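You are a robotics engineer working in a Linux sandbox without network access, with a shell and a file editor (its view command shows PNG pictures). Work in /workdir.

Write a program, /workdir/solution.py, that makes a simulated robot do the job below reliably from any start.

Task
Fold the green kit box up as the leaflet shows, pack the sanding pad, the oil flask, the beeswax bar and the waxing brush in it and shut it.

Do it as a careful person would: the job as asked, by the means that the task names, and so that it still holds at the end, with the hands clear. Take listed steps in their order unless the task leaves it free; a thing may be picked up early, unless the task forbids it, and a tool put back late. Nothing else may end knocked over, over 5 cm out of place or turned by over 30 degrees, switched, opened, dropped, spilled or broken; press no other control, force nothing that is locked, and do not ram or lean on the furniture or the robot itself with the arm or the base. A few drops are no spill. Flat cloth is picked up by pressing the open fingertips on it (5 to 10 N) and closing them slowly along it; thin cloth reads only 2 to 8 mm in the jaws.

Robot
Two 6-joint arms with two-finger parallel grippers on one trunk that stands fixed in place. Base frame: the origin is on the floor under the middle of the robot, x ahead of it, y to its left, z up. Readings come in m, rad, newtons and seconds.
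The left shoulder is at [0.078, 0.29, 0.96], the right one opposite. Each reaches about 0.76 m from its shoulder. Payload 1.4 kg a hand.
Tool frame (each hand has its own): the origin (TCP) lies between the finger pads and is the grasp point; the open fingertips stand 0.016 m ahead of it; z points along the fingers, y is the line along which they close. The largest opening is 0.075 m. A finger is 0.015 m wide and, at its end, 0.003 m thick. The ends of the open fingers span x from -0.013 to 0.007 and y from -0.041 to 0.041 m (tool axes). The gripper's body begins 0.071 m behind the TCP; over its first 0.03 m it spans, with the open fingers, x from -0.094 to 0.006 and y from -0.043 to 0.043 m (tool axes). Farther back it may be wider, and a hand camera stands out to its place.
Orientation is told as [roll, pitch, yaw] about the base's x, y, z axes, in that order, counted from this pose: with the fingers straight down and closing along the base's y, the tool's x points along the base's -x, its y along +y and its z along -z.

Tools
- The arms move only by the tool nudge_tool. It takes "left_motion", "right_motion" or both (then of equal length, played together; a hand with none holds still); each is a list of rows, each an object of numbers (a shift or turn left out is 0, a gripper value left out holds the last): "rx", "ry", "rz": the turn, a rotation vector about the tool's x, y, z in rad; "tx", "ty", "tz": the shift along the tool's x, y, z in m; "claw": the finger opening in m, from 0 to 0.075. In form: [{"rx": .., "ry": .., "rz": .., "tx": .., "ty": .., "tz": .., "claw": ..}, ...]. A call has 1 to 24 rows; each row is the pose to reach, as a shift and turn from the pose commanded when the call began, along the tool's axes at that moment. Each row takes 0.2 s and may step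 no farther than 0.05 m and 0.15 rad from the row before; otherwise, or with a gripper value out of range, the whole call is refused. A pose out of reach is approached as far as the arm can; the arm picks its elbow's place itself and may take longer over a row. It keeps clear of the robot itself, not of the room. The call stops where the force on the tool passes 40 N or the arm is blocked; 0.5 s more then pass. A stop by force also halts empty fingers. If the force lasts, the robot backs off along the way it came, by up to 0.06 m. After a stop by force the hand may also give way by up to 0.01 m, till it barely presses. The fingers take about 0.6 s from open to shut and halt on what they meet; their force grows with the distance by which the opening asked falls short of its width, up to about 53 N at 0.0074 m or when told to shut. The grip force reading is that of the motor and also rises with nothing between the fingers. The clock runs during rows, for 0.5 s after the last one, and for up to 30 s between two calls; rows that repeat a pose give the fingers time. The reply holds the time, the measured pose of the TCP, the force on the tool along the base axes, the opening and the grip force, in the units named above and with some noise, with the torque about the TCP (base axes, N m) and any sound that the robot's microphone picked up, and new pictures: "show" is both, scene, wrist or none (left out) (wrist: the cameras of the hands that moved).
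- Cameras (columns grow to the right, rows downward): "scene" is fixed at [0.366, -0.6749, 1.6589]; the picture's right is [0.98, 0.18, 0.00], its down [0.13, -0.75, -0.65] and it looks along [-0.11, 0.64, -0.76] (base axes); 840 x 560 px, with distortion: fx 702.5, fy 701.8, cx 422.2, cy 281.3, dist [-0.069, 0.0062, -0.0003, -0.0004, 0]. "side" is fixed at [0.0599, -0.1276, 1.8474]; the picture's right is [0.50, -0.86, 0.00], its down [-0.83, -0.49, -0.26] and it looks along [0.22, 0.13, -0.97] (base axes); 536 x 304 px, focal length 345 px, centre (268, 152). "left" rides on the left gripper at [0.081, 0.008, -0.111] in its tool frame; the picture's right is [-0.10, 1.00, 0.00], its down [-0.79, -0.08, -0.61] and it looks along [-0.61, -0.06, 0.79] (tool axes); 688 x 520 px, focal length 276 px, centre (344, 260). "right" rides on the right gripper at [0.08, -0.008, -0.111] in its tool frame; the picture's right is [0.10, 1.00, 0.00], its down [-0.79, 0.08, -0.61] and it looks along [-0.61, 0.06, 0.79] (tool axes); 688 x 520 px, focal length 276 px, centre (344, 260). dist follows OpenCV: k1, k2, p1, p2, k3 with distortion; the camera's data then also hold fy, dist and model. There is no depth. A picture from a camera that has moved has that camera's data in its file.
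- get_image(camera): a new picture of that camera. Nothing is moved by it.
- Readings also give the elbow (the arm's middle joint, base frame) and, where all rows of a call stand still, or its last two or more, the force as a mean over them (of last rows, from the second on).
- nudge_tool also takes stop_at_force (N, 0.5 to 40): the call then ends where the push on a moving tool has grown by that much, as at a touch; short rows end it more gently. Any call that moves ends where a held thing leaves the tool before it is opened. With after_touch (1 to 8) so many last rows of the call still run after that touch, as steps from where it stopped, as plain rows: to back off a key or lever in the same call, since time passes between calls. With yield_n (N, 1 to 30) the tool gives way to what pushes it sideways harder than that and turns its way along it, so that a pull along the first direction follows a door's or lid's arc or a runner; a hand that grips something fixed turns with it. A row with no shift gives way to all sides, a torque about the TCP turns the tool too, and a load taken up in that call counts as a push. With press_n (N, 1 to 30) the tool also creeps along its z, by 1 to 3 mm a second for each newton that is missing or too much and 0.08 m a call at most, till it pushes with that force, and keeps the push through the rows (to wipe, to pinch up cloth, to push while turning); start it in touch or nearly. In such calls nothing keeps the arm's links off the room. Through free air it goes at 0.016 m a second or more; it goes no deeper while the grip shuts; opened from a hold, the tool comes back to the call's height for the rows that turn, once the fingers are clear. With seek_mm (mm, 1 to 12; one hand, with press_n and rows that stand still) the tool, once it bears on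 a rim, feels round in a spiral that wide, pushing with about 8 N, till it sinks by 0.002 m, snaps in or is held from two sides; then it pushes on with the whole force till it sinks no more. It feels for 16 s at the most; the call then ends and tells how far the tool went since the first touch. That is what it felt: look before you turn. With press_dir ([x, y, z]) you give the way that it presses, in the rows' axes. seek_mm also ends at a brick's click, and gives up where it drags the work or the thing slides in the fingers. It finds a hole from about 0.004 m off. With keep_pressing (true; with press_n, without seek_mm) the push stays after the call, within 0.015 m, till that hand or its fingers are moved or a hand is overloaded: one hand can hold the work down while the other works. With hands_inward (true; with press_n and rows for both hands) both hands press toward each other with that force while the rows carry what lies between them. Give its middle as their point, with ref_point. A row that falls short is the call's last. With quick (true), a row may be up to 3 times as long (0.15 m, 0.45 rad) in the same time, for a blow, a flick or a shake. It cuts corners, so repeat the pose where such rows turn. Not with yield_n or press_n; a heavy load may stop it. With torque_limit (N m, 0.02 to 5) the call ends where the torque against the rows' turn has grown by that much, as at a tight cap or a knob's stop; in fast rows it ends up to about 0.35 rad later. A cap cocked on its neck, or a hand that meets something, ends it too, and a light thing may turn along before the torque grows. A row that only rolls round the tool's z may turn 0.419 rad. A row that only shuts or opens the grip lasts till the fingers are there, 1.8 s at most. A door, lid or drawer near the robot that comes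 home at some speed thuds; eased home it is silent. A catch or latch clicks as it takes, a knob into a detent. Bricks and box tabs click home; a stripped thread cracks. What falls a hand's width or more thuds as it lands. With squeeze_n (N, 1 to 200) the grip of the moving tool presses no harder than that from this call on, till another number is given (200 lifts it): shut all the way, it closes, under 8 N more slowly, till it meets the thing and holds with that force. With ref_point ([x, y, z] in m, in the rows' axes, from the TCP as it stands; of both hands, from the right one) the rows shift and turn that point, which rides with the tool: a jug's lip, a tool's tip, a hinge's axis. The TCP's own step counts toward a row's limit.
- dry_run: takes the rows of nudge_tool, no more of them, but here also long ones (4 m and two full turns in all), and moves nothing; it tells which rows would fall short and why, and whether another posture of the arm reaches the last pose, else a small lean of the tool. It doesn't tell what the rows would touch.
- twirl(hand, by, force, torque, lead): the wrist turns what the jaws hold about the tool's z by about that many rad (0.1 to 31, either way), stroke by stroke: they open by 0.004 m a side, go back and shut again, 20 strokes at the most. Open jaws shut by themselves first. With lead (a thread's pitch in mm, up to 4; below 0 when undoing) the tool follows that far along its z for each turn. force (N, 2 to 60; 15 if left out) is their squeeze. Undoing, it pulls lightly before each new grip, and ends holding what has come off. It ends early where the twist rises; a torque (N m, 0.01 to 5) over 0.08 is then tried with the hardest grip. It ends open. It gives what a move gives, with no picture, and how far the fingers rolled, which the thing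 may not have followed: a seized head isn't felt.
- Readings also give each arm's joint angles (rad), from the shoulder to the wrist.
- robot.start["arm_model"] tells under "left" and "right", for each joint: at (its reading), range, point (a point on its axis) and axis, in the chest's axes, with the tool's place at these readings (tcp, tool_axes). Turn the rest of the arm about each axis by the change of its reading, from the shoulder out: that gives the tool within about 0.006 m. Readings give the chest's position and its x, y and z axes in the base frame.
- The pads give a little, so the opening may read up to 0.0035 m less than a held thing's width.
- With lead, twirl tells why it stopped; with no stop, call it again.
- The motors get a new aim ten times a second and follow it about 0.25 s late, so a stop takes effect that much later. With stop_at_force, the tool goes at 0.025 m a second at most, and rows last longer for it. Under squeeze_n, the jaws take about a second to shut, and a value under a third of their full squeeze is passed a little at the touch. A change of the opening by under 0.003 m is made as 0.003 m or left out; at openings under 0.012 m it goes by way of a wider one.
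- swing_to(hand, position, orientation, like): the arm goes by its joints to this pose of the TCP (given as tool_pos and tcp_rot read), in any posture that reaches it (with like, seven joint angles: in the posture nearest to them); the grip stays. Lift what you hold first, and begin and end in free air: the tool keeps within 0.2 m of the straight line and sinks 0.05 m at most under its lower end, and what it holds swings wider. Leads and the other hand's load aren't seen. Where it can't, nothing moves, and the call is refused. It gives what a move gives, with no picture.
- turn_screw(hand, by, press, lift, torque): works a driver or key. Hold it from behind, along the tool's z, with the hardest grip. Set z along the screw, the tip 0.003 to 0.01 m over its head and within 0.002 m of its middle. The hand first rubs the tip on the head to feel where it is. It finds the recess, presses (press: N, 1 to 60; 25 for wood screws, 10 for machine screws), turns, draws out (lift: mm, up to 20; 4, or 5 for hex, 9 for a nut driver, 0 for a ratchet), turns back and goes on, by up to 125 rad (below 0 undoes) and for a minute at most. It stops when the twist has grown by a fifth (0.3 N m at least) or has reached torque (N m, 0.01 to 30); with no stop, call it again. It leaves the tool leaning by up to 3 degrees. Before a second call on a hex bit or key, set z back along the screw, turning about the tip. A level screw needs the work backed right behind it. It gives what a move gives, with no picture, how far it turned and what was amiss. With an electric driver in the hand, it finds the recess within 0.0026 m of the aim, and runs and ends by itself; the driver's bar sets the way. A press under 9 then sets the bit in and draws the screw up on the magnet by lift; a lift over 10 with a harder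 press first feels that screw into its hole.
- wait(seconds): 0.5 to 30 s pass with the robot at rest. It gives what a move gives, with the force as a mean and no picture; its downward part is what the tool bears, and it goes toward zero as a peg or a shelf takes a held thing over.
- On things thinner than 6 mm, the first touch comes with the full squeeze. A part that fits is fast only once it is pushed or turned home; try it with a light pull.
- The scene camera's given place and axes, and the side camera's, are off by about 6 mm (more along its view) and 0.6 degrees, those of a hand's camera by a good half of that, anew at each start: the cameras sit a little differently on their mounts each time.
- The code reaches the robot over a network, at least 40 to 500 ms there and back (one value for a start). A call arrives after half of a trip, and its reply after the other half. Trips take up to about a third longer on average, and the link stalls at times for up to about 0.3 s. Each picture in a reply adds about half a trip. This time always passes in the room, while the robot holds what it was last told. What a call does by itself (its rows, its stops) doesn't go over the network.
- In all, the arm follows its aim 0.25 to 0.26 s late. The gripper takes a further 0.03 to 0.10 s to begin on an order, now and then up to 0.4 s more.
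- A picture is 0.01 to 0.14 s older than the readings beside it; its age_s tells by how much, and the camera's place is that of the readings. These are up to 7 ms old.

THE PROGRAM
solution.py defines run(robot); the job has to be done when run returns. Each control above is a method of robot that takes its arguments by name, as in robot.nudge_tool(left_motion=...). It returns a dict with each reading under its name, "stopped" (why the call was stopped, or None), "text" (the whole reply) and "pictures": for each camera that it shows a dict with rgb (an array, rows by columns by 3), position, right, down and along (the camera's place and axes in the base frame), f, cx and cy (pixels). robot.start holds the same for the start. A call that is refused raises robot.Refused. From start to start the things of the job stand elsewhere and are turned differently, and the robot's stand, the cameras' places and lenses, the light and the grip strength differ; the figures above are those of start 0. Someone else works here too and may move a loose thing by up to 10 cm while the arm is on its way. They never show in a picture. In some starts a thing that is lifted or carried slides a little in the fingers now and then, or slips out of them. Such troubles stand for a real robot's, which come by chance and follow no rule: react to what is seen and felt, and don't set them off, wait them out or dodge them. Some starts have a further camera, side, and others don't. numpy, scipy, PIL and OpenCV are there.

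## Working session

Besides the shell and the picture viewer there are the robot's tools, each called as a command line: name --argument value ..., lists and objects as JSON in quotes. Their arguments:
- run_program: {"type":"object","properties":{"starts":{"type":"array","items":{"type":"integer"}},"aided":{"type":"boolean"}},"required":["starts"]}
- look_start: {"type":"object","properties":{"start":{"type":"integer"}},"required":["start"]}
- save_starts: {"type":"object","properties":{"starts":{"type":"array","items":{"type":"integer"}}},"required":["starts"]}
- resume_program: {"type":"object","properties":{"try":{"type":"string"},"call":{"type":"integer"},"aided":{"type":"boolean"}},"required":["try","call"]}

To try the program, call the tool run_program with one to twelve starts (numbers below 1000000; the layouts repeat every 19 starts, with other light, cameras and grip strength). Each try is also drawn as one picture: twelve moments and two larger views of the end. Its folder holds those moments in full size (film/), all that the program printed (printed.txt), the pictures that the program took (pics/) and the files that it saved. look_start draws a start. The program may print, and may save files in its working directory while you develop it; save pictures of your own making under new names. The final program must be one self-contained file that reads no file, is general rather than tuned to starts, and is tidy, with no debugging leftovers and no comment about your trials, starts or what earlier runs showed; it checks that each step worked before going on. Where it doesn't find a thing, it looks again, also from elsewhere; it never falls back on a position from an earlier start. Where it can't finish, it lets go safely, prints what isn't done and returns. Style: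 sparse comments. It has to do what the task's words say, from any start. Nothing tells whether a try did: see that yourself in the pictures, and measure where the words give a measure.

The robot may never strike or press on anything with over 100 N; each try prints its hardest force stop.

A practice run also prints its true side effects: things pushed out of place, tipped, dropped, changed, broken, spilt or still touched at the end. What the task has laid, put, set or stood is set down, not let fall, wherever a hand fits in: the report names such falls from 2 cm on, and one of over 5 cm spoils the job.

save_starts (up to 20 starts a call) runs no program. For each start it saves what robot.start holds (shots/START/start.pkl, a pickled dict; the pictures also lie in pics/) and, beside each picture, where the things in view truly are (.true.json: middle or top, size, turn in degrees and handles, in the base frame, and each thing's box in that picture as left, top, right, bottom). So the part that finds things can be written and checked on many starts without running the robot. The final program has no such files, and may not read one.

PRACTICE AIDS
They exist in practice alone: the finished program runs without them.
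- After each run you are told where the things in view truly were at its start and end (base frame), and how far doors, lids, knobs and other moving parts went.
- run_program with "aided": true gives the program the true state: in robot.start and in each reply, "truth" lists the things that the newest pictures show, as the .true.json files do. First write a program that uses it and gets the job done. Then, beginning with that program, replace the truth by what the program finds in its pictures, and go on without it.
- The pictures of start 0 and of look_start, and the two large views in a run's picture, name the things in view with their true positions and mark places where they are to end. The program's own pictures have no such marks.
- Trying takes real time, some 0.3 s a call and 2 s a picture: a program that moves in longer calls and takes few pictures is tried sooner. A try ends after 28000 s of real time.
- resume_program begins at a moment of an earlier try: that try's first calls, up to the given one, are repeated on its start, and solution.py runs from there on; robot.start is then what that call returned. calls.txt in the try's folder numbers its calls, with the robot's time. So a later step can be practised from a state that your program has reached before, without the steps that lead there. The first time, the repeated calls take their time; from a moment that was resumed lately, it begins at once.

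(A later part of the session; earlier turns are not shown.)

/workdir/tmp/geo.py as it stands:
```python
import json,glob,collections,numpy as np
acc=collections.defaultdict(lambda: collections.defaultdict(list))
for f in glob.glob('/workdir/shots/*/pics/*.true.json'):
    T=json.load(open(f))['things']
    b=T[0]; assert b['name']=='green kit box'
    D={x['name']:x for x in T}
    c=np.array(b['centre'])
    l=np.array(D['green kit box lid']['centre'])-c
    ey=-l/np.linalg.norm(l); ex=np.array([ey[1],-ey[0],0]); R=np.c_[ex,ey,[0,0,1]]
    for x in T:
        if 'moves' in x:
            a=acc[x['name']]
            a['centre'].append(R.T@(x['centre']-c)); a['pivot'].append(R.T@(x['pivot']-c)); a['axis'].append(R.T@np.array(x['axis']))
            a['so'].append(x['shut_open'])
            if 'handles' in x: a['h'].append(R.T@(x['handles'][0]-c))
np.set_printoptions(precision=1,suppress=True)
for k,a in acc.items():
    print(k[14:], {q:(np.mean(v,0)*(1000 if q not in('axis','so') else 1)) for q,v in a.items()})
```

```bash
cd /workdir; cat src/geo.py src/rig.py src/dev.py
```

```text
# ---------------------------------------------------------------- shapes of the hands
OPEN = 0.075
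# a finger from its tip back, in mm: z, the x of its sloping back, its thickness; its front is at x = 7
PROFILE = np.array([(16, -3, 1.5), (-13, -25, 6), (-36, -48, 14), (-55, -92, 21), (-71, -92, 21)])


def finger_at(z):
    return [np.interp(-z, -PROFILE[:, 0], PROFILE[:, i]) for i in (1, 2)]


def finger_spheres():
    out = []
    for z in (15, 9, 2, -6, -15, -25, -37, -50, -64):
        back, thick = finger_at(z)
        out += [(x, thick / 2, z, thick / 2) for x in np.linspace(back + thick / 4, 7 - thick / 2, int((7 - back) / max(thick, 9)) + 2)]
    return np.array(out) / 1000


def finger_edges():
    out = []
    for z in np.arange(16, -56, -1.5):
        back, thick = finger_at(z)
        out += [(x, y, z) for x in (7, back) for y in (0, thick)]
    return np.array(out) / 1000


FINGER, EDGES = finger_spheres(), finger_edges()
BODY = np.array([(x, y, -86, 19) for x in (-80, -56, -32, -8) for y in (-29, 0, 29)] + [(-44, 0, z, 32) for z in (-115, -140, -165, -190)]
                + [(x, 0, -123, 9) for x in (0, 15, 30, 45, 60)] + [(86, 0, -120, 24)]) / 1000
# how far each sphere of an arm lies behind the fingertips
SETBACK = np.r_[np.tile(TIP_Z - FINGER[:, 2], 2), TIP_Z - BODY[:, 2], np.full(14, 0.3)]


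def arm_spheres(hand, T, width, q):
    own = np.vstack([(FINGER + [0, width / 2, 0, 0]) * [1, s, 1, 1] for s in (1, -1)] + [BODY])
    _, pts, axes = chain(hand, q)
    links = [np.r_[pts[4] + 0.06 * s * axes[4], 0.04] for s in (1, -1)] + [np.r_[pts[3], 0.05]]
    links += [np.r_[a + (b - a) * t, 0.045] for a, b, n in ((pts[3], pts[2], 6), (pts[2], pts[1], 5)) for t in np.arange(1, n + 1) / n]
    return np.vstack([np.c_[apply(T, own[:, :3]), own[:, 3]], links])


def gaps_between(A, B):
    return (cdist(A[:, :3], B[:, :3]) - B[:, 3]).min(1) - A[:, 3]


def gaps_to_block(spheres, F, low, high):
    p = (spheres[:, :3] - F[:3, 3]) @ F[:3, :3]
    return np.linalg.norm(p - np.clip(p, low, high), axis=1) - spheres[:, 3]


def turn(axis, degrees):
    return expm(np.asarray(axis, float) * rad(degrees))


def shifted(T, by):
    return frame(T[:3, :3], T[:3, 3] + by)


# ---------------------------------------------------------------- moving
HOPELESS = 60


class Trouble(Exception):
    pass


class Step:
    """A pose of the hand, with its opening, the force that it pushes with, and the box as it then stands.

    Where the work can give way in one direction only, that is its normal, and load is the force expected along it.
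    """

    def __init__(self, T, claw=None, push=None, point=(0, 0, TIP_Z), box=None, normal=None, load=0.0, slant=None):
        self.T, self.claw, self.push, self.point, self.box = T, claw, push, point, box
        self.normal, self.load, self.slant = normal, load, slant


def tip_of(T):
    return apply(T, (0, 0, TIP_Z))


def other(hand):
    return HANDS[hand == 'left']


class Rig:
    def __init__(self, robot):
        self.robot, self.reply = robot, robot.start
        self.arms = {hand: Arm(hand, robot.start) for hand in HANDS}
        self.box = None
        self.leaflet_x = 0.55
        self.sounds = []
        self.holder = self.holding = None

    def note(self, reply):
        self.reply = reply
        for arm in self.arms.values():
            arm.read(reply)
        self.sounds += [word for word in ('click', 'thud') if word in reply['text']]

    def send(self, paths, rest=0, **options):
        """Plays the steps of one or both hands; tells whether they ran to their end."""
        count = max(map(len, paths.values())) + rest
        rows, last = [], {hand: self.arms[hand].cmd for hand in paths}
        for i in range(count):
            steps = {hand: path[min(i, len(path) - 1)] for hand, path in paths.items()}
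            goal = {hand: self.arms[hand].command(step) for hand, step in steps.items()}
            parts = max(len(line(last[hand], goal[hand], 0.048, 0.145)) for hand in paths)
            rows += [{hand: (between(last[hand], goal[hand], (j + 1) / parts), steps[hand].claw) for hand in paths} for j in range(parts)]
            last = goal
        for k in range(0, len(rows), 24):
            motions = {hand + '_motion': self.arms[hand].rows([row[hand] for row in rows[k:k + 24]]) for hand in paths}
            reply = self.robot.nudge_tool(**motions, **options)
            if reply['stopped']:
                print('stopped:', reply['stopped'])
                for hand in paths:
                    self.arms[hand].resync(reply)
            self.note(reply)
            if reply['stopped']:
                return False
        return True

    def move(self, hand, T, claw=None, step=0.03, **options):
        return self.send({hand: [Step(P, claw) for P in line(self.arms[hand].goal, T, step)]}, **options)

    def follow(self, hand, steps, limit=14.0, gain=0.7):
        """Goes step by step against a load, making up for what the soft joints fall short."""
        arm = self.arms[hand]
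        free, extra = arm.bias, 0.0
        for step in steps:
            if step.normal is not None:
                force = np.clip(0.7 * step.load + extra, 0, limit)
                arm.bias = free + arm.levers(arm.q) @ (force * step.slant) / STIFFNESS
            self.send({hand: [step]})
            if step.normal is None:
                arm.make_up(gain, limit)
            else:
                behind = (tip_of(step.T) - tip_of(arm.pose)) @ step.normal
                extra = force - 0.7 * step.load + gain * behind / ((arm.levers(arm.q) @ step.normal) ** 2 / STIFFNESS).sum()
            self.trace(hand, step)

    def trace(self, hand, step):
        pass

    def ease(self, hand, steps, rows=5):
        """Goes through the steps while giving up what follow has made up."""
        arm = self.arms[hand]
        arm.fade = arm.bias / rows
        self.send({hand: steps}, rest=max(0, rows - len(steps)))
        arm.bias, arm.fade = np.zeros(6), np.zeros(6)

    # ------------------------------------------------------------ choosing how to hold the hand
    def spheres(self, hand):
        arm = self.arms[hand]
        return arm_spheres(hand, arm.pose, arm.width, arm.q)

    def swept(self, hand, steps):
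        arm = self.arms[hand]
        return np.vstack([arm_spheres(hand, s.T, arm.width if s.claw is None else s.claw, arm.joints_for(s.T)[0]) for s in steps])

    def reach_cost(self, hand, T):
        q, short = self.arms[hand].joints_for(T)
        over = np.maximum(np.maximum(Q_LOW - q, q - Q_HIGH) + rad(12), 0) / rad(6)
        return (over ** 4).sum() + (max(0, short + 0.04) / 0.018) ** 4, q

    def room_cost(self, hand, step, q, rival, free=False):
        """How near the arm comes to the furniture, the box and the other arm; free: the fingertips count too."""
        S = arm_spheres(hand, step.T, self.arms[hand].width if step.claw is None else step.claw, q)
        want = np.clip(0.2 * SETBACK - 0.006, 0.015 if free else -1, 0.025)
        near = (SETBACK > 0.05) | free
        leaflet = frame(turn(EY, 33), (self.leaflet_x, 0, TABLE))
        gaps = {'table': (S[:, 2] - S[:, 3] - TABLE - want)[near],
                'leaflet': gaps_to_block(S, leaflet, (0, -0.22, 0), (0.15, 0.26, 0.31)) - np.maximum(want, 0.004),
                'stand': (gaps_to_block(S, np.eye(4), (-0.3, -0.5, 0), (0.15, 0.5, 0.89)) - 0.02)[:-5],
                'box': ((step.box or self.box).gaps(S) - want * 0.7)[near],
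                'arm': gaps_between(S, rival) - 0.02 if rival is not None else np.ones(1)}
        self.tight = {name: gap.min() for name, gap in gaps.items()}
        return sum((max(0, -gap) / 0.006) ** 3 for gap in self.tight.values())

    def cost(self, hand, steps, rival, ceiling=np.inf, free=False):
        reach = [self.reach_cost(hand, step.T) for step in steps]
        worst = max(c for c, _ in reach) + sum(np.abs(a[1] - b[1]).max() > 2.5 for a, b in zip(reach, reach[1:])) * 100
        room = 0.0
        for step, (_, q) in zip(steps, reach):
            if worst + room >= ceiling:
                break
            room = max(room, self.room_cost(hand, step, q, rival, free))
        return worst + room

    def choose(self, hand, options, steps_of, rival=None, ceiling=HOPELESS):
        """Of (dislike, option) pairs, the option whose steps are best in reach and clear, and its cost."""
        best, pick = ceiling, None
        for dislike, option in sorted(options, key=lambda pair: pair[0]):
            if dislike >= best:
                break
            cost = dislike + self.cost(hand, steps_of(option), rival, best - dislike)
            if cost < best:
                best, pick = cost, option
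        return pick, best

    # ------------------------------------------------------------ through free air
    def joint_path(self, hand, poses):
        arm = self.arms[hand]
        qs = [arm.joints_for(T)[0] for T in poses]
        out = []
        for a, b in zip(qs, qs[1:]):
            count = int(np.abs(b - a).max() / 0.11) + 1
            out += [arm.true_pose(a + (b - a) * (i + 1) / count, np.zeros(6)) for i in range(count)]
        return out

    def raised(self, hand, T, height):
        """The pose lifted till the fingertips are that high over the table, drawn in as far as the reach needs."""
        T = shifted(T, EZ * max(0, TABLE + height - apply(T, (0, 0, TIP_Z))[2]))
        inward = unit((BASES[hand] - T[:3, 3]) * [1, 1, 0])
        q = self.arms[hand].joints_for(T)[0]
        for _ in range(12):
            q, short = self.arms[hand].joints_for(T)
            if short < -0.01:
                break
            T = shifted(T, 0.01 * inward)
        return self.arms[hand].true_pose(np.clip(q, Q_LOW + 0.04, Q_HIGH - 0.04), np.zeros(6))

    def travel(self, hand, T, claw=None):
        """Up from where the hand is, over, and down to the pose."""
        arm, rival = self.arms[hand], self.spheres(other(hand))
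        here, best = arm.goal, (np.inf, None)
        for dislike, height, by_home in ((0, 0.08, False), (0.5, 0.12, False), (1, 0.17, False), (1.5, 0.23, False), (2, 0.12, True), (3, 0.2, True)):
            if dislike >= best[0]:
                break
            top, over = self.raised(hand, here, height), self.raised(hand, T, height)
            across = self.joint_path(hand, [top] + [home_pose(hand)] * by_home + [over])
            cost = dislike + max(self.room_cost(hand, Step(P, claw), arm.joints_for(P)[0], rival, True) for P in [top] + across)
            if cost < best[0]:
                best = cost, [Step(P) for P in self.joint_path(hand, [here] + line(here, top)[:-1] + [top])], across + self.joint_path(hand, line(over, T, 0.025))
        self.travel_cost = best[0]
        return self.send({hand: best[1] + [Step(P, claw) for P in best[2] + [T]]})


def home_pose(hand):
    return frame(DOWN, (0.33, 0.33 if hand == 'left' else -0.36, TABLE + 0.19))

import pickle, base64, zlib
np.set_printoptions(precision=1, suppress=True, linewidth=170)
def short(n): return ''.join(w[0] for w in n.split()) if ' ' in n else n[:2]
class Spy:
    def __init__(self, robot, g): self.robot, self.g, self.start, self.Refused = robot, g, robot.start, robot.Refused; self.cmd = {h: g.arms[h].cmd for h in HANDS}
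    def get_image(self, **k): return self.robot.get_image(**k)
    def wait(self, **k): return self.robot.wait(**k)
    def nudge_tool(self, **k):
        rows = {h: [(self.cmd[h] @ frame(expm([w['r' + c] for c in 'xyz']), [w['t' + c] for c in 'xyz']), w.get('claw')) for w in k[h + '_motion']] for h in HANDS if h + '_motion' in k}
        r = self.robot.nudge_tool(**k)
        for h in rows: self.cmd[h] = read_pose(r, h) if r['stopped'] else rows[h][-1][0]
        self.g.record.append(dict(call=self.g.calls + 1, rows=rows, opt={a: b for a, b in k.items() if 'motion' not in a}, reply={a: b for a, b in r.items() if a != 'pictures'}))
        if r['stopped']:
            for h in rows: print('  STOP call', self.g.calls + 1, h, 'rows', len(rows[h]), 'q', deg(ik(h, read_pose(r, h))[0]), 'last', deg(ik(h, rows[h][-1][0])[0]))
        return r
class DevRig(Rig):
    parts = 1; verbose = True
    def __init__(self, robot, state=None):
        self.calls = 0; self.true = dict.fromkeys(PANELS, 0.0); self.things = {}; self.log = []
        if state:
            self.__dict__.update(pickle.loads(zlib.decompress(base64.b64decode(state))))
            for k in ('arms',): self.arms = {h: Arm.__new__(Arm) for h in HANDS}
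            for h in HANDS: self.arms[h].__dict__.update(self.arm_dicts[h])
            self.box = Box(*self.box_state); self.robot = robot; self.sounds = []
            self.holding = self.hold_state and Step(*self.hold_state)
            self.calls -= 1
        else: Rig.__init__(self, robot); self.calls = -1
        self.record = []; self.robot = Spy(robot, self)
        self.note(robot.start)
    def mark(self, name):
        d = {k: v for k, v in self.__dict__.items() if k not in ('robot', 'reply', 'arms', 'box', 'holding', 'log', 'record')}
        s = getattr(self, 'holding', None)
        d.update(arm_dicts={h: a.__dict__ for h, a in self.arms.items()}, box_state=(self.box.pose, self.box.angles), hold_state=s and (s.T, s.claw, s.push, s.point))
        open(f'ck_{name}_{self.calls}.txt', 'w').write(base64.b64encode(zlib.compress(pickle.dumps(d))).decode())
        print('MARK', name, self.calls, 't', self.reply['time'], self.status())
    def note(self, r):
        Rig.note(self, r); self.calls += 1
        if 'click' in r['text'] or 'thud' in r['text']: print('  SOUND', [l for l in r['text'].split('\n') if 'click' in l or 'thud' in l])
        for x in r.get('truth') or []:
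            if 'now' in x: self.true[x['name'][14:].replace('lid wing', 'wing').replace('lid flap', 'flap')] = x['now']
            else: self.things[x['name']] = x
    def true_pose(self):
        b = self.things['green kit box']
        return frame(turn(EZ, b['yaw'] + 180), (*b['centre'][:2], TABLE))
    def peek(self): self.box = Box(self.true_pose(), self.true)
    def status(self):
        if 'green kit box' not in self.things: return ''
        b = self.things['green kit box']
        return ' '.join(f'{short(k)}={v:.0f}' for k, v in self.true.items() if abs(v) > 1.5) + f" | {b['centre'][0]:.3f} {b['centre'][1]:.3f} {b['yaw']:.0f}" + (f" tilt {b['tilt']}" if b['tilt'] else '')
    def trace(self, h, s):
        if self.verbose:
            a = self.arms[h]; B = self.box.pose[:3, :3]
            want = ' '.join(f'{short(k)}:{v:.0f}' for k, v in s.box.angles.items() if abs(v - self.box.angles[k]) > .5) if s.box else ''
            print(f'   {h[0]} {want} err', (apply(a.pose, (0, 0, TIP_Z)) - apply(s.T, (0, 0, TIP_Z))) @ B * 1000, 'load', a.load(a.spring - a.q) @ B, f'w {a.width * 1000:.0f}/{-1 if s.claw is None else s.claw * 1000:.0f} g {a.grip:.0f}', self.status())
    def held_state(self):
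        if self.holder:
            a = self.arms[self.holder]; print('   holder', self.holder, 'tip err', (apply(a.pose, self.holding.point) - apply(self.holding.T, self.holding.point)) * 1000, 'load', a.load(a.spring - a.q), 'F', a.force)
    def planned(self, hand, what, option, cost, steps_of):
        tight = {}; reach = 0; self.held_state()
        for s in steps_of(option):
            c, q = self.reach_cost(hand, s.T); reach = max(reach, c); self.room_cost(hand, s, q, self.spheres(other(hand)))
            for k, v in self.tight.items(): tight[k] = min(v, tight.get(k, 1))
        print(f'{hand[0]} {what}', str(option).replace('np.float64', ''), f'cost {cost:.1f} reach {reach:.1f}', {k: round(v * 1000) for k, v in tight.items() if v < 0})
    def snap(self, *cams):
        for c in cams:
            r = self.robot.get_image(camera=c); p = r['pictures'][c]; self.note(r)
            if c in HANDS: a = self.arms[c]; p['C'] = a.pose @ a.camera_mount()
            self.log.append(dict(cam=c, p=p, true=dict(self.true), B=self.true_pose(), things=dict(self.things), poses={h: a.pose for h, a in self.arms.items()}, widths={h: a.width for h, a in self.arms.items()}))
def run(robot):
    g = DevRig(robot, STATE)
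    try: play(g)
    except Trouble as e: print('TROUBLE', e)
    finally:
        pickle.dump(g.log, open('log.pkl', 'wb')); pickle.dump((g.record, {h: a.__dict__ for h, a in g.arms.items()}), open('record.pkl', 'wb'))
STATE = None
```

```bash
cd /workdir; cat src/fold.py src/p1.py src/p2.py
```

```text
# ---------------------------------------------------------------- folding
CREASE = 2.3  # N m per radian and metre of crease


def hand_axes(F, tilt, lean, roll, skew=0):
    """Pointing at a panel that lies flat in F, tilted over its crease and leaning along it; at roll 0 the jaws close across it."""
    return F[:3, :3] @ turn(EY, -tilt) @ turn(EZ, skew) @ turn(EX, -lean) @ turn(EZ, roll) @ tool(-EZ, x=EY)


def finger_points(claw, side):
    sides = (1, -1) if side == 0 else (side,)
    return np.vstack([(EDGES + [0, claw / 2, 0]) * [1, s, 1] for s in sides])


def against(box, name, R, along, overlap, side=0, back=0.0, flank=True):
    """The pose in which a finger of the shut hand (side 0: both) touches a panel's outer face, its tip that far from the free edge,
    and the place on the panel where it touches. With flank, a panel that has not come upright yet is met by the finger's flank on its edge.
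    """
    F, panel = box.frames[name], PANELS[name]
    out, normal = F[:3, 0], F[:3, 2]
    edge = apply(F, (panel.length, along, -CARD / 2))
    if flank and normal[2] > 0:
        tip, away = edge - EZ * min(overlap, edge[2] - TABLE - 0.003), np.cross(F[:3, 1], EZ)
    else:
        tip, away = edge - overlap * out, -normal
    T = at_point(R, tip, (0.002, 0, TIP_Z))
    p = (apply(T, finger_points(0, side)) - edge) @ F[:3, :3]
    depth = p[:, 2] / -(away @ normal)
    reach = p[:, 0] + depth * (away @ out)
    on = (reach < 0.001) & (p[:, 1] + along > panel.low[1]) & (p[:, 1] + along < panel.high[1])
    first = np.argmax(np.where(on, depth, -1 - reach))
    return shifted(T, away * (back + depth[first])), (panel.length + reach[first], along + p[first, 1])


def pushing(box, name, T, load):
    """A step that pushes a panel on, slanting toward its crease while it lies low so that its edge stays on the finger."""
    F = box.frames[name]
    return Step(T, 0.0, box=box, normal=F[:3, 2], load=load, slant=F[:3, 2] - F[:3, 0] * np.interp(F[2, 2], (0.2, 0.9), (0.1, 1.0)))


def hold_steps(box, option, force=26.0):
    name, spot, heading, lean, roll = option
    R = turn(EZ, heading) @ turn(EY, lean) @ turn(EZ, roll) @ DOWN
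    own = (0.007 if R[2, 0] < 0 else -0.003, 0, TIP_Z)
    return [Step(at_point(R, apply(box.frames[name], (*spot, CARD / 2)), own), 0.0, -force * EZ, own)]


def hold_options(hand, box, holds):
    options = []
    for rank, (name, spot) in enumerate(holds):
        way = BASES[hand] - apply(box.frames[name], (*spot, 0))
        home = deg(np.arctan2(way[1], way[0]))
        options += [(0.4 * rank + (swing / 60) ** 2 + ((lean - 38) / 16) ** 2 + (roll % 180 != 0) * 0.3, (name, spot, round(home + swing), lean, roll))
                    for swing, lean, roll in product(range(-80, 81, 20), (15, 28, 38, 46), range(0, 360, 45))]
    return options


def take_hold(rig, hand, step):
    rig.travel(hand, shifted(step.T, 0.012 * EZ), 0.0)
    rig.send({hand: [Step(step.T, 0.0, step.push * part, step.point) for part in (0, 0.2, 0.5, 0.8, 1)]}, rest=1)
    rig.holder, rig.holding = hand, step


def let_go(rig):
    if rig.holder:
        hand, step = rig.holder, rig.holding
        rig.holder = None
        rig.send({hand: [Step(step.T, 0.0, step.push * part, step.point) for part in (0.6, 0.3, 0)] + [Step(shifted(step.T, z * EZ)) for z in (0.01, 0.03)]})


def assign(rig, what, options, steps_of, holds):
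    """Chooses which hand does a job and how, and has the other one hold the box down."""
    box, plans = rig.box, []
    if rig.holder and rig.held in holds:
        hand = other(rig.holder)
        option, cost = rig.choose(hand, options, steps_of, rig.spheres(rig.holder))
        plans.append((cost - 3, hand, option, None))
    for hand in HANDS:
        ceiling = min([HOPELESS] + [plan[0] for plan in plans])
        option, cost = rig.choose(hand, options, steps_of, None, ceiling)
        if option is None:
            continue
        helper = other(hand)
        hold, _ = rig.choose(helper, hold_options(helper, box, holds), lambda o: hold_steps(box, o), rig.swept(hand, steps_of(option)), 400)
        if hold is None:
            continue
        steps = hold_steps(box, hold)
        option, cost = rig.choose(hand, options, steps_of, rig.swept(helper, steps))
        plans.append((cost + rig.cost(helper, steps, None) + 0.4 * holds.index(hold[:2]), hand, option, hold))
    cost, hand, option, hold = min(plans, key=lambda plan: plan[0], default=(0, None, None, None))
    if option is None:
        raise Trouble(f'no way to {what}')
    if hold:
        let_go(rig)
        step, = hold_steps(box, hold)
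        if gaps_between(rig.spheres(hand), rig.swept(other(hand), [step])).min() < 0.08:
            rig.travel(hand, home_pose(hand))
        take_hold(rig, other(hand), step)
        rig.held = hold[:2]
    rig.planned(hand, what, (option, hold), cost, lambda _: steps_of(option))
    return hand, option


def peel(rig, names, places, holds, down=20.0, squeeze=16.0):
    """Lifts a flat panel's edge: one fingertip pins the card inside the crease, the other pinches the edge up."""
    box = rig.box
    H = box.crease(names[0])
    length = sum(PANELS[name].length for name in names)
    rest = sum(box.angles[name] for name in names)

    def grip(option, angle, inside=0.012, pin=None):
        along, lean, roll, skew, _ = option
        span = np.array([inside + length * np.cos(rad(angle)) + 0.005 * (angle == 0), length * np.sin(rad(angle))])
        R = hand_axes(H, deg(np.arctan2(span[1], span[0])) - 3, lean, roll, skew)
        width = min(OPEN, np.linalg.norm(span) / np.cos(rad(skew)))
        own = np.array([0.007 if R[2, 0] < -0.02 else -0.003, np.sign(-R[:, 1] @ H[:3, 0]) * width / 2, TIP_Z])
        pin = apply(H, (-inside, along, CARD / 2)) if pin is None else pin
        return Step(at_point(R, pin, own), width, -down * EZ, own, box.folded({name: (rest + angle) / len(names) for name in names}))

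    options = [(i * 0.2 + (lean / 25) ** 2 + (skew / 7) ** 2 + ((50 - top) / 8) ** 2, (along, lean, roll, skew, top))
               for (i, along), lean, roll, skew, top in product(enumerate(places), (0, 15, -15, 28, -28, 38, -38), (0, 180), (0, 10, -10, 18, -18), (50, 43, 36, 29))]
    hand, option = assign(rig, 'lift the ' + names[-1], options, lambda o: [grip(o, angle) for angle in (0, o[-1])], holds)
    arm, start, top = rig.arms[hand], grip(option, 0), option[-1]
    middle = start.point * [1, 0.6, 1]
    rig.travel(hand, shifted(start.T, (0.012 + length * np.sin(rad(rest))) * EZ), start.claw)
    rig.follow(hand, [Step(shifted(start.T, 0.006 * EZ))] * 2, limit=3)
    rig.send({hand: [Step(start.T, None, start.push * part, middle) for part in (0, 0.4, 1)]}, rest=1)
    rig.trace(hand, start); rig.snap(hand)
    rig.send({hand: [Step(start.T, 0.0, start.push, middle)]}, rest=5, squeeze_n=squeeze)
    rig.trace(hand, start); rig.snap(hand)
    pin = apply(arm.pose, start.point * [1, arm.width / start.claw, 1])
    pin[2] = TABLE + CARD
    inside = max(0.0, arm.width * np.cos(rad(option[3])) - length + 0.001)
    steps = [grip(option, angle, inside, pin) for angle in np.linspace(0, top, top // 3)[1:]]
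    for step in steps:
        step.claw = None
    for part in np.array_split(steps, rig.parts):
        rig.send({hand: list(part)})
        rig.trace(hand, part[-1])
    lifted = arm.width > length - 0.008
    last = steps[-1]
    rig.send({hand: [Step(last.T, OPEN, last.push, last.point)]}, rest=2, squeeze_n=200)
    rig.ease(hand, [Step(last.T, None, last.push * 0.4, last.point), Step(last.T), Step(shifted(last.T, 0.015 * EZ))])
    rig.box = box.folded({name: kept_angle((rest + top - 4) / len(names)) for name in names})
    return lifted


def overhang(R, F):
    """How far the shut fingers' flank that faces the crease hangs over."""
    p = finger_points(0, 0) @ R.T
    low, high = p[p[:, 2] < p[:, 2].min() + 0.005], p[p[:, 2] < p[:, 2].min() + 0.025]
    return deg(np.arctan2((low @ F[:3, 0]).min() - (high @ F[:3, 0]).min(), 0.02))


def fold_over(rig, name, top, places, holds):
    """Pushes a raised panel over with the shut fingers, then lets it spring back to what it keeps."""
    box, panel = rig.box, PANELS[name]
    H, rest = box.crease(name), box.angles[name]
    deep = 0.38 * panel.length
    first = min(deep, panel.length * np.sin(rad(rest)) - 0.003)

    def push(option, angle, back=0.0):
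        along, tilt, lean, roll = option
        now = box.folded({name: angle})
        overlap = np.interp(angle, (55, 90), (first, deep))
        T, _ = against(now, name, hand_axes(H, tilt, lean, roll), along, overlap, back=back)
        moment = CREASE * (panel.high[1] - panel.low[1]) * rad(angle - max(rest, kept_angle(angle)))
        return pushing(now, name, T, moment / (panel.length - overlap * (angle > 85)))

    hang = {pose: overhang(hand_axes(H, *pose), H) for pose in product((-25, -15, -5, 5, 15, 25), (0, 15, -15, 30, -30, 42, -42), range(0, 360, 45))}
    options = [(i * 0.2 + (max(0, h + 5) / 12) ** 2 + (pose[0] / 30) ** 2 + (pose[1] / 30) ** 2 + (pose[2] % 90 != 0) * 0.3, (along, *pose))
               for i, along in enumerate(places) for pose, h in hang.items() if h < 45]
    hand, option = assign(rig, 'fold the ' + name, options, lambda o: [push(o, rest, 0.008), push(o, 80), push(o, top)], holds)
    start = push(option, rest, 0.006).T
    rig.travel(hand, shifted(start, 0.004 * EZ), 0.0)
    rig.follow(hand, [Step(start)] * 2, limit=3)
    angles = np.linspace(rest, top, int((top - rest) / 9) + 2)
    rig.follow(hand, [push(option, angle, -0.002 * (angle < 45)) for angle in angles] + [push(option, top)])
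    kept = kept_angle(top)
    rig.ease(hand, [push(option, angle) for angle in np.linspace(top, kept - 10, 12)] + [push(option, kept - 10, 0.006)], rows=8)
    rig.box = box.folded({name: kept})


def fold_ear(rig, name, holds, top=157):
    """One finger sweeps the ear in, the other backs the side wall, and the jaws close the fold."""
    box = rig.box
    H, rest = box.crease(name), box.angles[name]
    wall = box.frames[PANELS[name].parent]
    upward = np.sign(H[2, 1])

    def touch(option, angle, back=0.0):
        tilts, lean, side = option
        tilt = rad(np.interp(angle, (20, 110), tilts))
        R = tool(-wall[:3, 0] * np.cos(tilt) - wall[:3, 2] * np.sin(tilt), y=side * wall[:3, 2]) @ turn(EY, lean)
        overlap = np.interp(angle, (80, 150), (0.016, 0.026))
        return against(box.folded({name: angle}), name, R, -0.009 * upward, overlap, side, back, flank=False)

    def push(option, angle, back=0.0):
        T, side = touch(option, angle, back)[0], option[2]
        behind = (apply(T, finger_points(0, -side)[::4]) - wall[:3, 3]) @ wall[:3, :3]
        claw = np.clip(behind[behind[:, 0] < 0.053, 2].max() + CARD / 2 + np.interp(angle, (90, 130), (0.006, 0)), 0, OPEN) if angle > 15 else 0.0
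        return Step(T @ frame(p=(0, -side * claw / 2, 0)), claw, box=box.folded({name: angle}))

    def tipping(option, angle):
        """A touch high up and near the crease would tip the side wall instead of turning the ear."""
        out, along = touch(option, angle)[1]
        return (0.027 + upward * along) / max(out, 0.005) * np.cos(rad(angle))

    options = [((first / 25) ** 2 + (last / 8) ** 2 + (lean / 25) ** 2 + sum((tipping(option, angle) / 0.9) ** 4 for angle in (25, 50)), option)
               for first, last, lean, side in product((-10, 0, 15, 30), (0, 8, 16), (0, 12, -12, 24, -24, 34, -34), (1, -1))
               for option in [((first, last), lean, side)]]
    hand, option = assign(rig, 'fold the ' + name, options, lambda o: [push(o, rest, 0.012), push(o, 50), push(o, 100), push(o, top)], holds)
    rig.travel(hand, push(option, rest, 0.012).T, 0.0)
    angles = np.linspace(rest, top, int((top - rest) / 15) + 2)
    rig.follow(hand, [push(option, angle) for angle in angles] + [push(option, top)], limit=6)
    kept = kept_angle(top)
    rig.ease(hand, [push(option, angle) for angle in np.linspace(top, kept - 8, 10)])
    rig.box = box.folded({name: kept})


FRONT = ('front wall', 'wall top', 'inner wall')


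def roll_front(rig, holds):
    """Pushes the front wall up by its inner wall, rolls that over the ears and pinches its tabs home."""
    box = rig.box
    H = box.crease('front wall')
    rest = sum(box.angles[name] for name in FRONT)
    first = min(0.016, apply(box.frames['inner wall'], (0.052, 0, -CARD / 2))[2] - TABLE - 0.003)

    def state(total):
        wall = np.interp(total, (rest, rest + 30, 145, 163), (box.angles['front wall'], 24, 72, 90))
        return box.folded({'front wall': wall, 'wall top': (total - wall) / 2, 'inner wall': (total - wall) / 2})

    def push(option, total, back=0.0):
        along, tilt, lean, roll, steep = option
        now = state(total)
        R = hand_axes(H, np.interp(total, (50, 135, 170, 225, 270), (tilt, -steep, -steep, -12, 12)), lean, roll)
        side = np.sign(-R[:, 1] @ H[:3, 0])
        overlap = np.interp(total, (55, 90), (first, 0.016))
        T, _ = against(now, 'inner wall', R, along, overlap, side, back, flank=total < 90)
        if total < 110:
            return pushing(now, 'inner wall', T, np.interp(total, (rest, 45, 110), (0, 1.4, 2.8)))
        claw = np.interp(total, (110, 135), (0, 0.06))
        if total > 140:
            claw = min(0.06, trailing_gap(now, T, side))
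        step = pushing(now, 'inner wall', T @ frame(p=(0, -side * claw / 2, 0)), np.interp(total, (110, 180, 225, 270), (2.8, 5, 4.5, 1)))
        step.claw, step.push = claw, -H[:3, 0] * np.interp(total, (140, 163), (0, 7.0))
        if total > 163:
            step.normal = step.slant = -EZ
        return step

    def trailing_gap(now, T, side):
        F = now.frames['front wall']
        p = (apply(T, finger_points(0, -side)) - F[:3, 3]) @ F[:3, :3]
        way = -side * T[:3, 1] @ F[:3, :3]
        gap = (p[:, 2] + CARD / 2) / -way[2]
        reach = p[:, 0] + gap * way[0]
        return max(0.0, gap[reach < max(0.0545, reach.min() + 0.001)].max())

    options = [((along / 0.02) ** 2 + ((tilt + 15) / 12) ** 2 + (lean / 18) ** 2 + ((50 - steep) / 6) ** 2, (along, tilt, lean, roll, steep))
               for along, tilt, lean, roll, steep in product((0, 0.015, -0.015), (-15, -5, 5, 15), (0, 12, -12, 24, -24), (0, 180), (50, 43))]
    hand, option = assign(rig, 'fold the front wall', options, lambda o: [push(o, rest, 0.008)] + [push(o, total) for total in (100, 139, 165, 220, 270)], holds)
    start = push(option, rest, 0.006).T
    rig.travel(hand, shifted(start, 0.004 * EZ), 0.0)
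    rig.follow(hand, [Step(start)] * 2, limit=3)
    totals = np.r_[np.linspace(rest, 135, 13), 145, 151, 157, 163, 163, np.arange(172, 271, 12)]
    rig.follow(hand, [push(option, total, -0.002 * (total < 45)) for total in totals])
    home = push(option, 270)
    rig.send({hand: [Step(home.T, 0.0, home.push * 0.5)]}, rest=4, squeeze_n=40)
    rig.trace(hand, home)
    rig.ease(hand, [Step(home.T, 0.03)])
    rig.box = state(270).folded({name: 90 for name in PANELS if 'side' in name or 'front ear' in name})

BASE=[('base',s) for s in ((0,-0.03),(0,0.03),(0,-0.05),(0,0.05),(0,0))]
def play(g):
    for h in HANDS: g.arms[h].x=np.array(CAL[15,h][0])
    g.peek(); g.leaflet_x=0.268+0.37; g.parts=1; g.verbose=True
    g.travel('left', home_pose('left')); g.travel('right', home_pose('right'))
    for name in ('right side','left side'):
        print(peel(g,[name],[0,0.03,-0.03,0.055,-0.055],BASE), g.status()); g.peek()
        fold_over(g,name,150,[0,0.03,-0.03,0.05,-0.05],BASE); g.peek()
        g.mark(name.split()[0]+'side')
    for name in ('right front ear','left front ear'):
        fold_ear(g,name,BASE); g.peek()
    g.mark('ears')
    print(peel(g,['wall top','inner wall'],[0,0.012,-0.012],BASE), g.status()); g.peek()
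    g.mark('peeled')
    roll_front(g,BASE); g.peek()
    g.mark('tray')

BASE=[('base',s) for s in ((0,-0.03),(0,0.03),(0,-0.05),(0,0.05),(0,0))]
def play(g):
    for h in HANDS: g.arms[h].x=np.array(CAL[15,h][0])
    g.peek(); g.leaflet_x=0.268+0.37; g.parts=3; g.verbose=True
    g.travel('left', home_pose('left')); g.travel('right', home_pose('right'))
    print(peel(g,['right side'],[0,0.03,-0.03,0.055,-0.055],BASE), g.status()); g.held_state(); g.snap('right','scene')
```

```bash
cd /workdir; cat src/eye.py; cat tmp/v0.py tmp/v2.py
```

```text
# ---------------------------------------------------------------- pictures
GREEN = 0.09


def cam_pose(data):
    u, _, v = np.linalg.svd(np.c_[data['right'], data['down'], data['along']])
    return frame(u @ v, data['position'])


class Picture:
    def __init__(self, camera, data):
        self.camera = camera
        self.focal = np.array([data['f'], data.get('fy', data['f'])])
        self.centre = np.array([data['cx'], data['cy']]) - 0.5
        self.dist = np.array(data.get('dist', np.zeros(5)), float)
        self.rgb = cv2.GaussianBlur(np.asarray(data['rgb'], np.float32), (0, 0), 0.7)
        red, green, blue = self.rgb.transpose(2, 0, 1)
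        self.green = (green - np.maximum(red, 0.85 * blue)) / (cv2.GaussianBlur(green + red, (0, 0), 5) + 10)
        self.clear = np.ones(self.green.shape, np.float32)

    def project(self, C, pts):
        q = (np.asarray(pts) - C[:3, 3]) @ C[:3, :3]
        x, y = (q[:, :2] / np.maximum(q[:, 2:], 1e-3)).T
        r2, k = np.minimum(x * x + y * y, 2.0), self.dist
        scale = 1 + k[0] * r2 + k[1] * r2 * r2
        return np.c_[x * scale + 2 * k[2] * x * y + k[3] * (r2 + 2 * x * x), y * scale + k[2] * (r2 + 2 * y * y) + 2 * k[3] * x * y] * self.focal + self.centre

    def on_plane(self, C, uv, z):
        flat = cv2.undistortPoints(((np.asarray(uv, float) - self.centre) / self.focal).reshape(-1, 1, 2), np.eye(3), self.dist)[:, 0]
        rays = np.c_[flat, np.ones(len(flat))] @ C[:3, :3].T
        return C[:3, 3] + rays * ((z - C[2, 3]) / np.minimum(rays[:, 2], -1e-6))[:, None]

    def hide(self, C, spheres, margin):
        depth = (spheres[:, :3] - C[:3, 3]) @ C[:3, 2]
        reach = np.linalg.norm(spheres[:, :3] - C[:3, 3], axis=1)
        for uv, r, d, far in zip(self.project(C, spheres[:, :3]), spheres[:, 3] + margin, depth, reach):
            if d > max(1.2 * r, 0.4 * far):
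                cv2.circle(self.clear, tuple(int(a) for a in uv), int(self.focal[0] * r * far / d / np.sqrt(d * d - r * r)) + 1, 0, -1)


def sample(image, uv, outside=0.0):
    return map_coordinates(image, [uv[..., 1], uv[..., 0]], order=1, cval=outside)


# ---------------------------------------------------------------- the box's edges in a picture
NAMES = list(PANELS)
SLOTS = [np.array([(32 * s, 65.5), (32 * s, 69.8), (68.3 * s, 69.8), (68.3 * s, 65.5)]) / 1000 for s in (1, -1)]


def within(outline, point):
    return cv2.pointPolygonTest(np.float32(outline[:, :2]), (float(point[0]), float(point[1])), False) >= 0


def cut_edges():
    """Points along the card's cut edges, their outward directions (both in their panel's frame) and their panels."""
    flats = [apply(panel.flat, panel.outline) for panel in PANELS.values()]
    found = []
    for index, outline in list(enumerate(flats)) + [(0, np.c_[slot, np.full(4, CARD / 2)]) for slot in SLOTS]:
        own, hole = inv(PANELS[NAMES[index]].flat), outline is not flats[index]
        for a, b in zip(outline, np.roll(outline, -1, 0)):
            length = np.linalg.norm(b - a)
            out = np.cross(b - a, EZ) / length
            out *= -1 if within(outline, (a + b) / 2 + 0.0005 * out) != hole else 1
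            for t in np.linspace(0.004, length - 0.004, int(length / 0.006)):
                p = a + (b - a) * t / length
                tab = NAMES[index] == 'inner wall' and out[1] > 0.9 and 0.031 < abs(p[0]) < 0.069
                if hole or not (tab or any(within(flat, p + 0.0012 * out) for flat in flats)):
                    found.append((apply(own, p), own[:3, :3] @ out, index))
    return map(np.array, zip(*found))


def lineage(name):
    return [] if name is None else lineage(PANELS[name].parent) + [name]


EDGE_AT, EDGE_OUT, EDGE_PANEL = cut_edges()
CARRIES = np.array([[hinge in lineage(name) for hinge in NAMES[1:]] for name in NAMES])
HULLS = [ConvexHull(panel.outline[:, :2]).equations for panel in PANELS.values()]


def first_hit(box, eye, pts, owner):
    """How far along the rays to the points (1: at the point) they meet a panel other than their own."""
    hit = np.full(len(pts), np.inf)
    for index, F in enumerate(box.frames.values()):
        start, rays = (eye - F[:3, 3]) @ F[:3, :3], (pts - eye) @ F[:3, :3]
        t = (np.sign(start[2]) * CARD / 3 - start[2]) / (rays[:, 2] + 1e-12)
        inside = ((start[:2] + t[:, None] * rays[:, :2]) @ HULLS[index][:, :2].T + HULLS[index][:, 2]).max(1) < 0
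        hit = np.where(inside & (t > 0) & (owner != index), np.minimum(hit, t), hit)
    return hit


def visible_edges(picture, C, box, panels=None):
    """Where green card should end in the picture: the points, their pixels, the outward directions there, and their panels."""
    pick = np.isin(EDGE_PANEL, [NAMES.index(name) for name in panels or NAMES])
    owner, eye = EDGE_PANEL[pick], C[:3, 3]
    F = np.array(list(box.frames.values()))[owner]
    pts = np.einsum('nij,nj->ni', F[:, :3, :3], EDGE_AT[pick]) + F[:, :3, 3]
    out = np.einsum('nij,nj->ni', F[:, :3, :3], EDGE_OUT[pick])
    face = F[:, :3, 2] * np.sign(((eye - pts) * F[:, :3, 2]).sum(1))[:, None]
    pts += face * CARD / 2
    uv = picture.project(C, pts)
    along = picture.project(C, pts + 0.001 * np.cross(out, face)) - uv
    across = np.c_[along[:, 1], -along[:, 0]] / (np.linalg.norm(along, axis=1)[:, None] + 1e-9)
    per_mm = ((picture.project(C, pts + 0.001 * out) - uv) * across).sum(1)
    across *= np.sign(per_mm)[:, None]
    cut = ((picture.project(C, pts - CARD * face) - uv) * across).sum(1)
    step = out * np.minimum(0.002 / (np.abs(per_mm) + 1e-9), 0.01)[:, None]
    seen = (first_hit(box, eye, pts - step, owner) > 1) & (np.abs(per_mm) > 0.2) & (np.linalg.norm(along, axis=1) > 0.15)
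    seen &= (first_hit(box, eye, pts + step, owner) > np.where(cut > 1.3, 1, 99)) & ((pts - eye) @ C[:3, 2] > 0.03)
    seen &= (sample(picture.clear, uv + 4 * across) > 0.99) & (sample(picture.clear, uv - 4 * across) > 0.99)
    return pts[seen], uv[seen], across[seen], owner[seen]


def find_edges(picture, uv, across, reach):
    """The offset from each pixel, within its reach, at which the green ends; NaN where it doesn't."""
    offsets = np.arange(-int(np.max(reach, initial=0)) - 2.5, int(np.max(reach, initial=0)) + 3, 0.5)
    at = uv[:, None] + offsets[:, None] * across[:, None]
    green = sample(picture.green, at)
    drop = (green[:, :-4] - green[:, 4:]) * (green[:, :-4] > GREEN / 2) * (green[:, 4:] < 0.7 * green[:, :-4]) * (sample(picture.clear, at[:, 4:]) > 0.99)
    share = np.abs(offsets[2:-2]) / (np.reshape(reach, (-1, 1)) + 0.5)
    best = np.clip((np.minimum(drop, 0.12 + 0.1 * drop) * (1 - 0.5 * share) * (share <= 1)).argmax(1), 3, len(offsets) - 8)
    rows = np.arange(len(uv))[:, None]
    peak = (green[:, :-4] - green[:, 4:])[rows, best[:, None] + np.arange(-3, 4)].clip(1e-3) ** 3
    offset = offsets[2:-2][best] + peak @ np.arange(-1.5, 2, 0.5) / peak.sum(1)
    return np.where(drop[rows[:, 0], best] > 0.05, offset, np.nan)


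def edge_slopes(picture, C, box, pts, across, owner):
    """How the edges shift in the picture with the camera's pose, the box's pose and its folds."""
    q = (pts - C[:3, 3]) @ C[:3, :3]
    own = np.c_[across, -(across * q[:, :2]).sum(1) / q[:, 2]] * picture.focal[0] / q[:, 2:]
    world = own @ C[:3, :3].T
    F = np.array(list(box.frames.values()))[1:]
    folds = -np.einsum('nhi,hi->nh', np.cross(pts[:, None] - F[:, :3, 3], world[:, None]), F[:, :3, 1]) * CARRIES[owner] * rad(1)
    return np.c_[np.cross(own, q), -own, world[:, :2], np.cross(pts - box.pose[:3, 3], world)[:, 2], folds]


def fingertip(picture, uv):
    """The pixel of a fingertip that stands out against the green near uv, or None."""
    zoom, half = 4, 16
    grid = np.stack(np.meshgrid(*2 * [np.arange(-half, half, 1 / zoom)]), -1) + uv
    green = sample(picture.green, grid)
    around = np.median(green[:6 * zoom])
    count, parts = cv2.connectedComponents(np.uint8(green < (around + np.percentile(green[-3 * zoom:], 10)) / 2))
    if around < GREEN or count != 2 or not parts[-1].any() or parts[0].any() or parts[:half * zoom, [0, -1]].any():
        return None
    top = parts.any(1).argmax()
    return np.array([grid[top:top + 2 * zoom][parts[top:top + 2 * zoom] > 0][:, 0].mean(), grid[top, 0, 1]])


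def twist(v):
    return frame(expm(v[:3]), v[3:6])


def box_at(v):
    return Box(frame(expm(EZ * v[2]), (v[0], v[1], TABLE)), zip(NAMES, np.r_[0, v[3:]]))


class Sight:
    """One running estimate of both arms' calibration, the fixed cameras' mounts, and the box's pose and folds."""
    PARTS = {'left': slice(0, 22), 'right': slice(22, 44), 'scene': slice(44, 50), 'side': slice(50, 56)}
    BOX = 56

    def __init__(self, arms, pictures):
        self.arms = arms
        self.mounts = {name: cam_pose(data) for name, data in pictures.items() if name not in HANDS}
        self.x = np.r_[PRIOR_MEAN, PRIOR_MEAN, np.zeros(12 + 2 + len(NAMES))]
        self.cov = np.diag(np.r_[PRIOR_SD, PRIOR_SD, ([0.008] * 3 + [0.006, 0.006, 0.012]) * 2, 0.02, 0.02, 0.06, np.full(len(NAMES) - 1, 0.1)] ** 2)
        for hand in HANDS:
            arms[hand].x = self.x[self.PARTS[hand]]

    @property
    def box(self):
        return box_at(self.x[self.BOX:])

    def expect(self, angles, doubt=3.0):
        for name, angle in angles.items():
            i = self.BOX + 2 + NAMES.index(name)
            self.x[i], self.cov[i], self.cov[:, i] = angle, 0, 0
            self.cov[i, i] = doubt ** 2

    def loosen(self, shift):
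        self.cov[self.BOX:self.BOX + 3, self.BOX:self.BOX + 3] += np.diag([1, 1, 50]) * shift ** 2

    def drift(self, hand):
        """A new posture brings errors of its own."""
        i = self.PARTS[hand].start + np.arange(10, 16)
        self.cov[i, i] += np.repeat([0.0006, 0.0005], 3) ** 2

    def camera(self, name, x=None):
        x = (self.x if x is None else x)[self.PARTS[name]]
        if name not in HANDS:
            return self.mounts[name] @ twist(x)
        arm = self.arms[name]
        return arm.true_pose(arm.q, arm.lag, x) @ arm.camera_mount(x)

    def slopes(self, name, measure):
        base = measure(self.x)
        out = np.zeros((len(base), len(self.x)))
        for i in np.arange(len(self.x))[self.PARTS[name]]:
            out[:, i] = (measure(self.x + 1e-5 * (np.arange(len(self.x)) == i)) - base) / 1e-5
        return out

    def prepare(self, name, data):
        picture, C = Picture(name, data), self.camera(name)
        for hand, arm in self.arms.items():
            spheres = arm_spheres(hand, arm.pose, arm.width, arm.q)
            picture.hide(C, spheres[SETBACK < 0.1] if hand == name else spheres, 0.005 if hand == name else 0.015)
        if name in HANDS:
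            picture.clear[345:, 140:580] = 0
        return picture

    def see_fingers(self, picture):
        arm = self.arms[picture.camera]
        for side in (1, -1) if arm.width > 0.03 else (0,) if arm.width < 0.001 else ():
            def pixel(x):
                return picture.project(arm.camera_mount(x[self.PARTS[arm.hand]]), [APEX + [0, side * (arm.width / 2 + APEX_Y), 0]])[0]
            uv = fingertip(picture, pixel(self.x))
            if uv is not None:
                H, miss = self.slopes(arm.hand, pixel), uv - pixel(self.x)
                weight = np.linalg.inv(H @ self.cov @ H.T + np.eye(2))
                if miss @ weight @ miss < 14:
                    self.x += self.cov @ H.T @ weight @ miss
                    self.cov -= self.cov @ H.T @ weight @ H @ self.cov

    def fit(self, picture, panels=None, commit=True):
        """Lays the box's edges onto the picture; where most of them are found there, the estimate takes that up."""
        C0 = self.camera(picture.camera)

        def offset(x):
            D = inv(C0) @ self.camera(picture.camera, x)
            return np.r_[logm(D[:3, :3]), D[:3, 3]]
        H = np.vstack([self.slopes(picture.camera, offset), np.eye(len(self.x))[self.BOX:]])
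        prior = H @ self.cov @ H.T
        prior[:6, :6] += np.diag(np.repeat([0.0015, 0.0004] if picture.camera in HANDS else [0.0001, 0.0001], 3) ** 2)
        z, info = np.zeros(len(H)), np.linalg.inv(prior)
        for scale in 3 * 0.62 ** np.arange(8):
            C, box = C0 @ twist(z), box_at(self.x[self.BOX:] + z[6:])
            pts, uv, across, owner = visible_edges(picture, C, box, panels)
            if len(pts) < 15:
                return 0.0
            J = edge_slopes(picture, C, box, pts, across, owner)
            reach = np.clip(scale * np.sqrt(((J @ prior) * J).sum(1)), 3, 60)
            miss = find_edges(picture, uv, across, reach)
            ok = np.isfinite(miss)
            noise = 1.0 + 0.0005 * picture.focal[0] / ((pts[ok] - C[:3, 3]) @ C[:3, 2])
            goal = miss[ok] + J[ok] @ z
            for width in (0.6, 0.3, 0.2):
                weight = 1 / (noise ** 2 + (0.3 * reach[ok]) ** 2) / (1 + ((goal - J[ok] @ z) / (width * reach[ok] + 0.5 * noise)) ** 2) ** 2
                cov = np.linalg.inv(info + (J[ok].T * weight) @ J[ok])
                z = cov @ (J[ok].T * weight) @ goal
        found = (np.abs(goal - J[ok] @ z) < noise).sum() / len(pts)
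        self.last = (C0 @ twist(z), box_at(self.x[self.BOX:] + z[6:]), len(pts), z @ info @ z)
        if found > 0.6 and commit:
            gain = self.cov @ H.T @ info
            self.x += gain @ z
            self.cov -= gain @ (prior - cov) @ gain.T
            self.cov = (self.cov + self.cov.T) / 2
        return found

    def locate(self, pictures):
        """Searches the whole table for the box, folded as it is thought to be."""
        cell, pad = 0.005, 70
        xs, ys = np.arange(-pad, 110 + pad) * cell + 0.15, np.arange(-pad, 170 + pad) * cell - 0.3
        box = self.box.moved(np.eye(4))
        pts = np.vstack([apply(box.frames[name], [(x, y, 0) for x in np.arange(p.low[0] + 0.004, p.high[0], 0.02) for y in np.arange(p.low[1] + 0.004, p.high[1], 0.02)
                                                 if within(p.outline, (x, y))]) for name, p in PANELS.items()])
        level = np.round(pts[:, 2] / 0.015).astype(int)
        layers = {}
        for k in set(level):
            grid = np.stack(np.meshgrid(xs, ys, [TABLE + CARD + 0.015 * k], indexing='ij'), -1).reshape(-1, 3)
            votes = [sample(np.clip(picture.green / GREEN - 1, -1, 0.5) * picture.clear, picture.project(C, grid)) * (0.4 if picture.camera in HANDS else 1)
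                     for picture, C in pictures]
            layers[k] = sum(votes).reshape(len(xs), len(ys))
        best = (-np.inf,)
        for yaw in rad(np.arange(0, 360, 3)):
            cells = np.round(pts @ expm(EZ * yaw).T / cell).astype(int) + pad
            score = sum(layers[k][i:i + 110, j:j + 170] for k, (i, j, _) in zip(level, cells))
            i, j = np.unravel_index(score.argmax(), score.shape)
            best = max(best, (score[i, j], xs[pad + i], ys[pad + j], yaw))
        self.x[self.BOX:self.BOX + 3] = best[1:]
        self.loosen(0.012)


APEX, APEX_Y = np.array([0.004, 0, TIP_Z]), 0.0013
import sys,time,os,pickle,json,glob; os.chdir('/workdir/tmp')
for f in 'kin arm box geo eye'.split(): exec(compile(open(f'/workdir/src/{f}.py').read(), f, 'exec'))
np.set_printoptions(precision=1,suppress=True,linewidth=170)
def truth(n):
    D={}
    for f in glob.glob(f'/workdir/shots/{n}/pics/*.true.json'):
        for x in json.load(open(f))['things']: D[x['name']]=x
    return D
def overlay(p,C,box,scale=1):
    v=p.rgb.clip(0,255).astype('u1'); v[p.clear<.5]//=2
    v=cv2.resize(v,None,fx=scale,fy=scale,interpolation=cv2.INTER_AREA if scale<1 else cv2.INTER_CUBIC)
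    pts,uv,ac,own=visible_edges(p,C,box); m=find_edges(p,uv,ac,np.full(len(uv),3.)) if len(uv) else []
    for u,k in zip(uv,m): cv2.circle(v,tuple(((u+.5)*scale-.5).round().astype(int)),1,(255,255,0) if abs(k)<1.5 else (255,0,0),-1)
    return v
def tile(ims,cols,out='/workdir/tmp/a.png'):
    H=max(i.shape[0] for i in ims); W=max(i.shape[1] for i in ims); o=np.zeros((H*-(-len(ims)//cols),W*cols,3),'u1')
    for k,i in enumerate(ims): o[k//cols*H:,k%cols*W:][:i.shape[0],:i.shape[1]]=i
    cv2.imwrite(out,o[...,::-1])
exec(open('/workdir/tmp/v0.py').read()); exec(open('/workdir/src/caldata.py').read())
ims=[]
for n in (15,9):
    L=pickle.load(open(f'/workdir/runs/003_start{n}/log.pkl','rb')); st=L[0]['reply']; b=st['truth'][0]
    Bt=frame(turn(EZ,b['yaw']+180),(*b['centre'][:2],TABLE))
    arms={h:Arm(h,st) for h in HANDS}; S=Sight(arms,st['pictures'])
    P={c:S.prepare(c,d) for c,d in st['pictures'].items()}
    S.locate([(p,S.camera(c)) for c,p in P.items()])
    for c in ('scene','side','left','right'): S.fit(P[c])
    for e in L[1:]:
        for h,d in e['reply']['pictures'].items():
            a=arms[h]; a.cmd=e['cmd'][h]; a.read(e['reply']); S.drift(h)
            tip=lambda: apply(inv(S.box.pose)@a.pose,(0,0,TIP_Z))
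            ref=apply(inv(Bt)@a.true_pose(a.q,a.lag,np.array(CAL[n,h][0])),(0,0,TIP_Z))
            t0=tip(); p=S.prepare(h,d); tips=[]
            for side in (1,-1) if a.width>.03 else (0,):
                u=p.project(a.camera_mount(np.array(CAL[n,h][0])),[APEX+[0,side*(a.width/2+APEX_Y),0]])[0]; v=fingertip(p,u)
                if v is not None: tips.append((side,(v-u).round(1).tolist()))
            S.see_fingers(p); f=S.fit(p)
            print(n,h[0],f'{f:.2f}/{S.last[2]}/{S.last[3]:.0f}','corr',(tip()-t0)*1000,'vs off',(tip()-ref)*1000,tips)
    for h in HANDS: print((arms[h].x-CAL[n,h][0])*1000)
```

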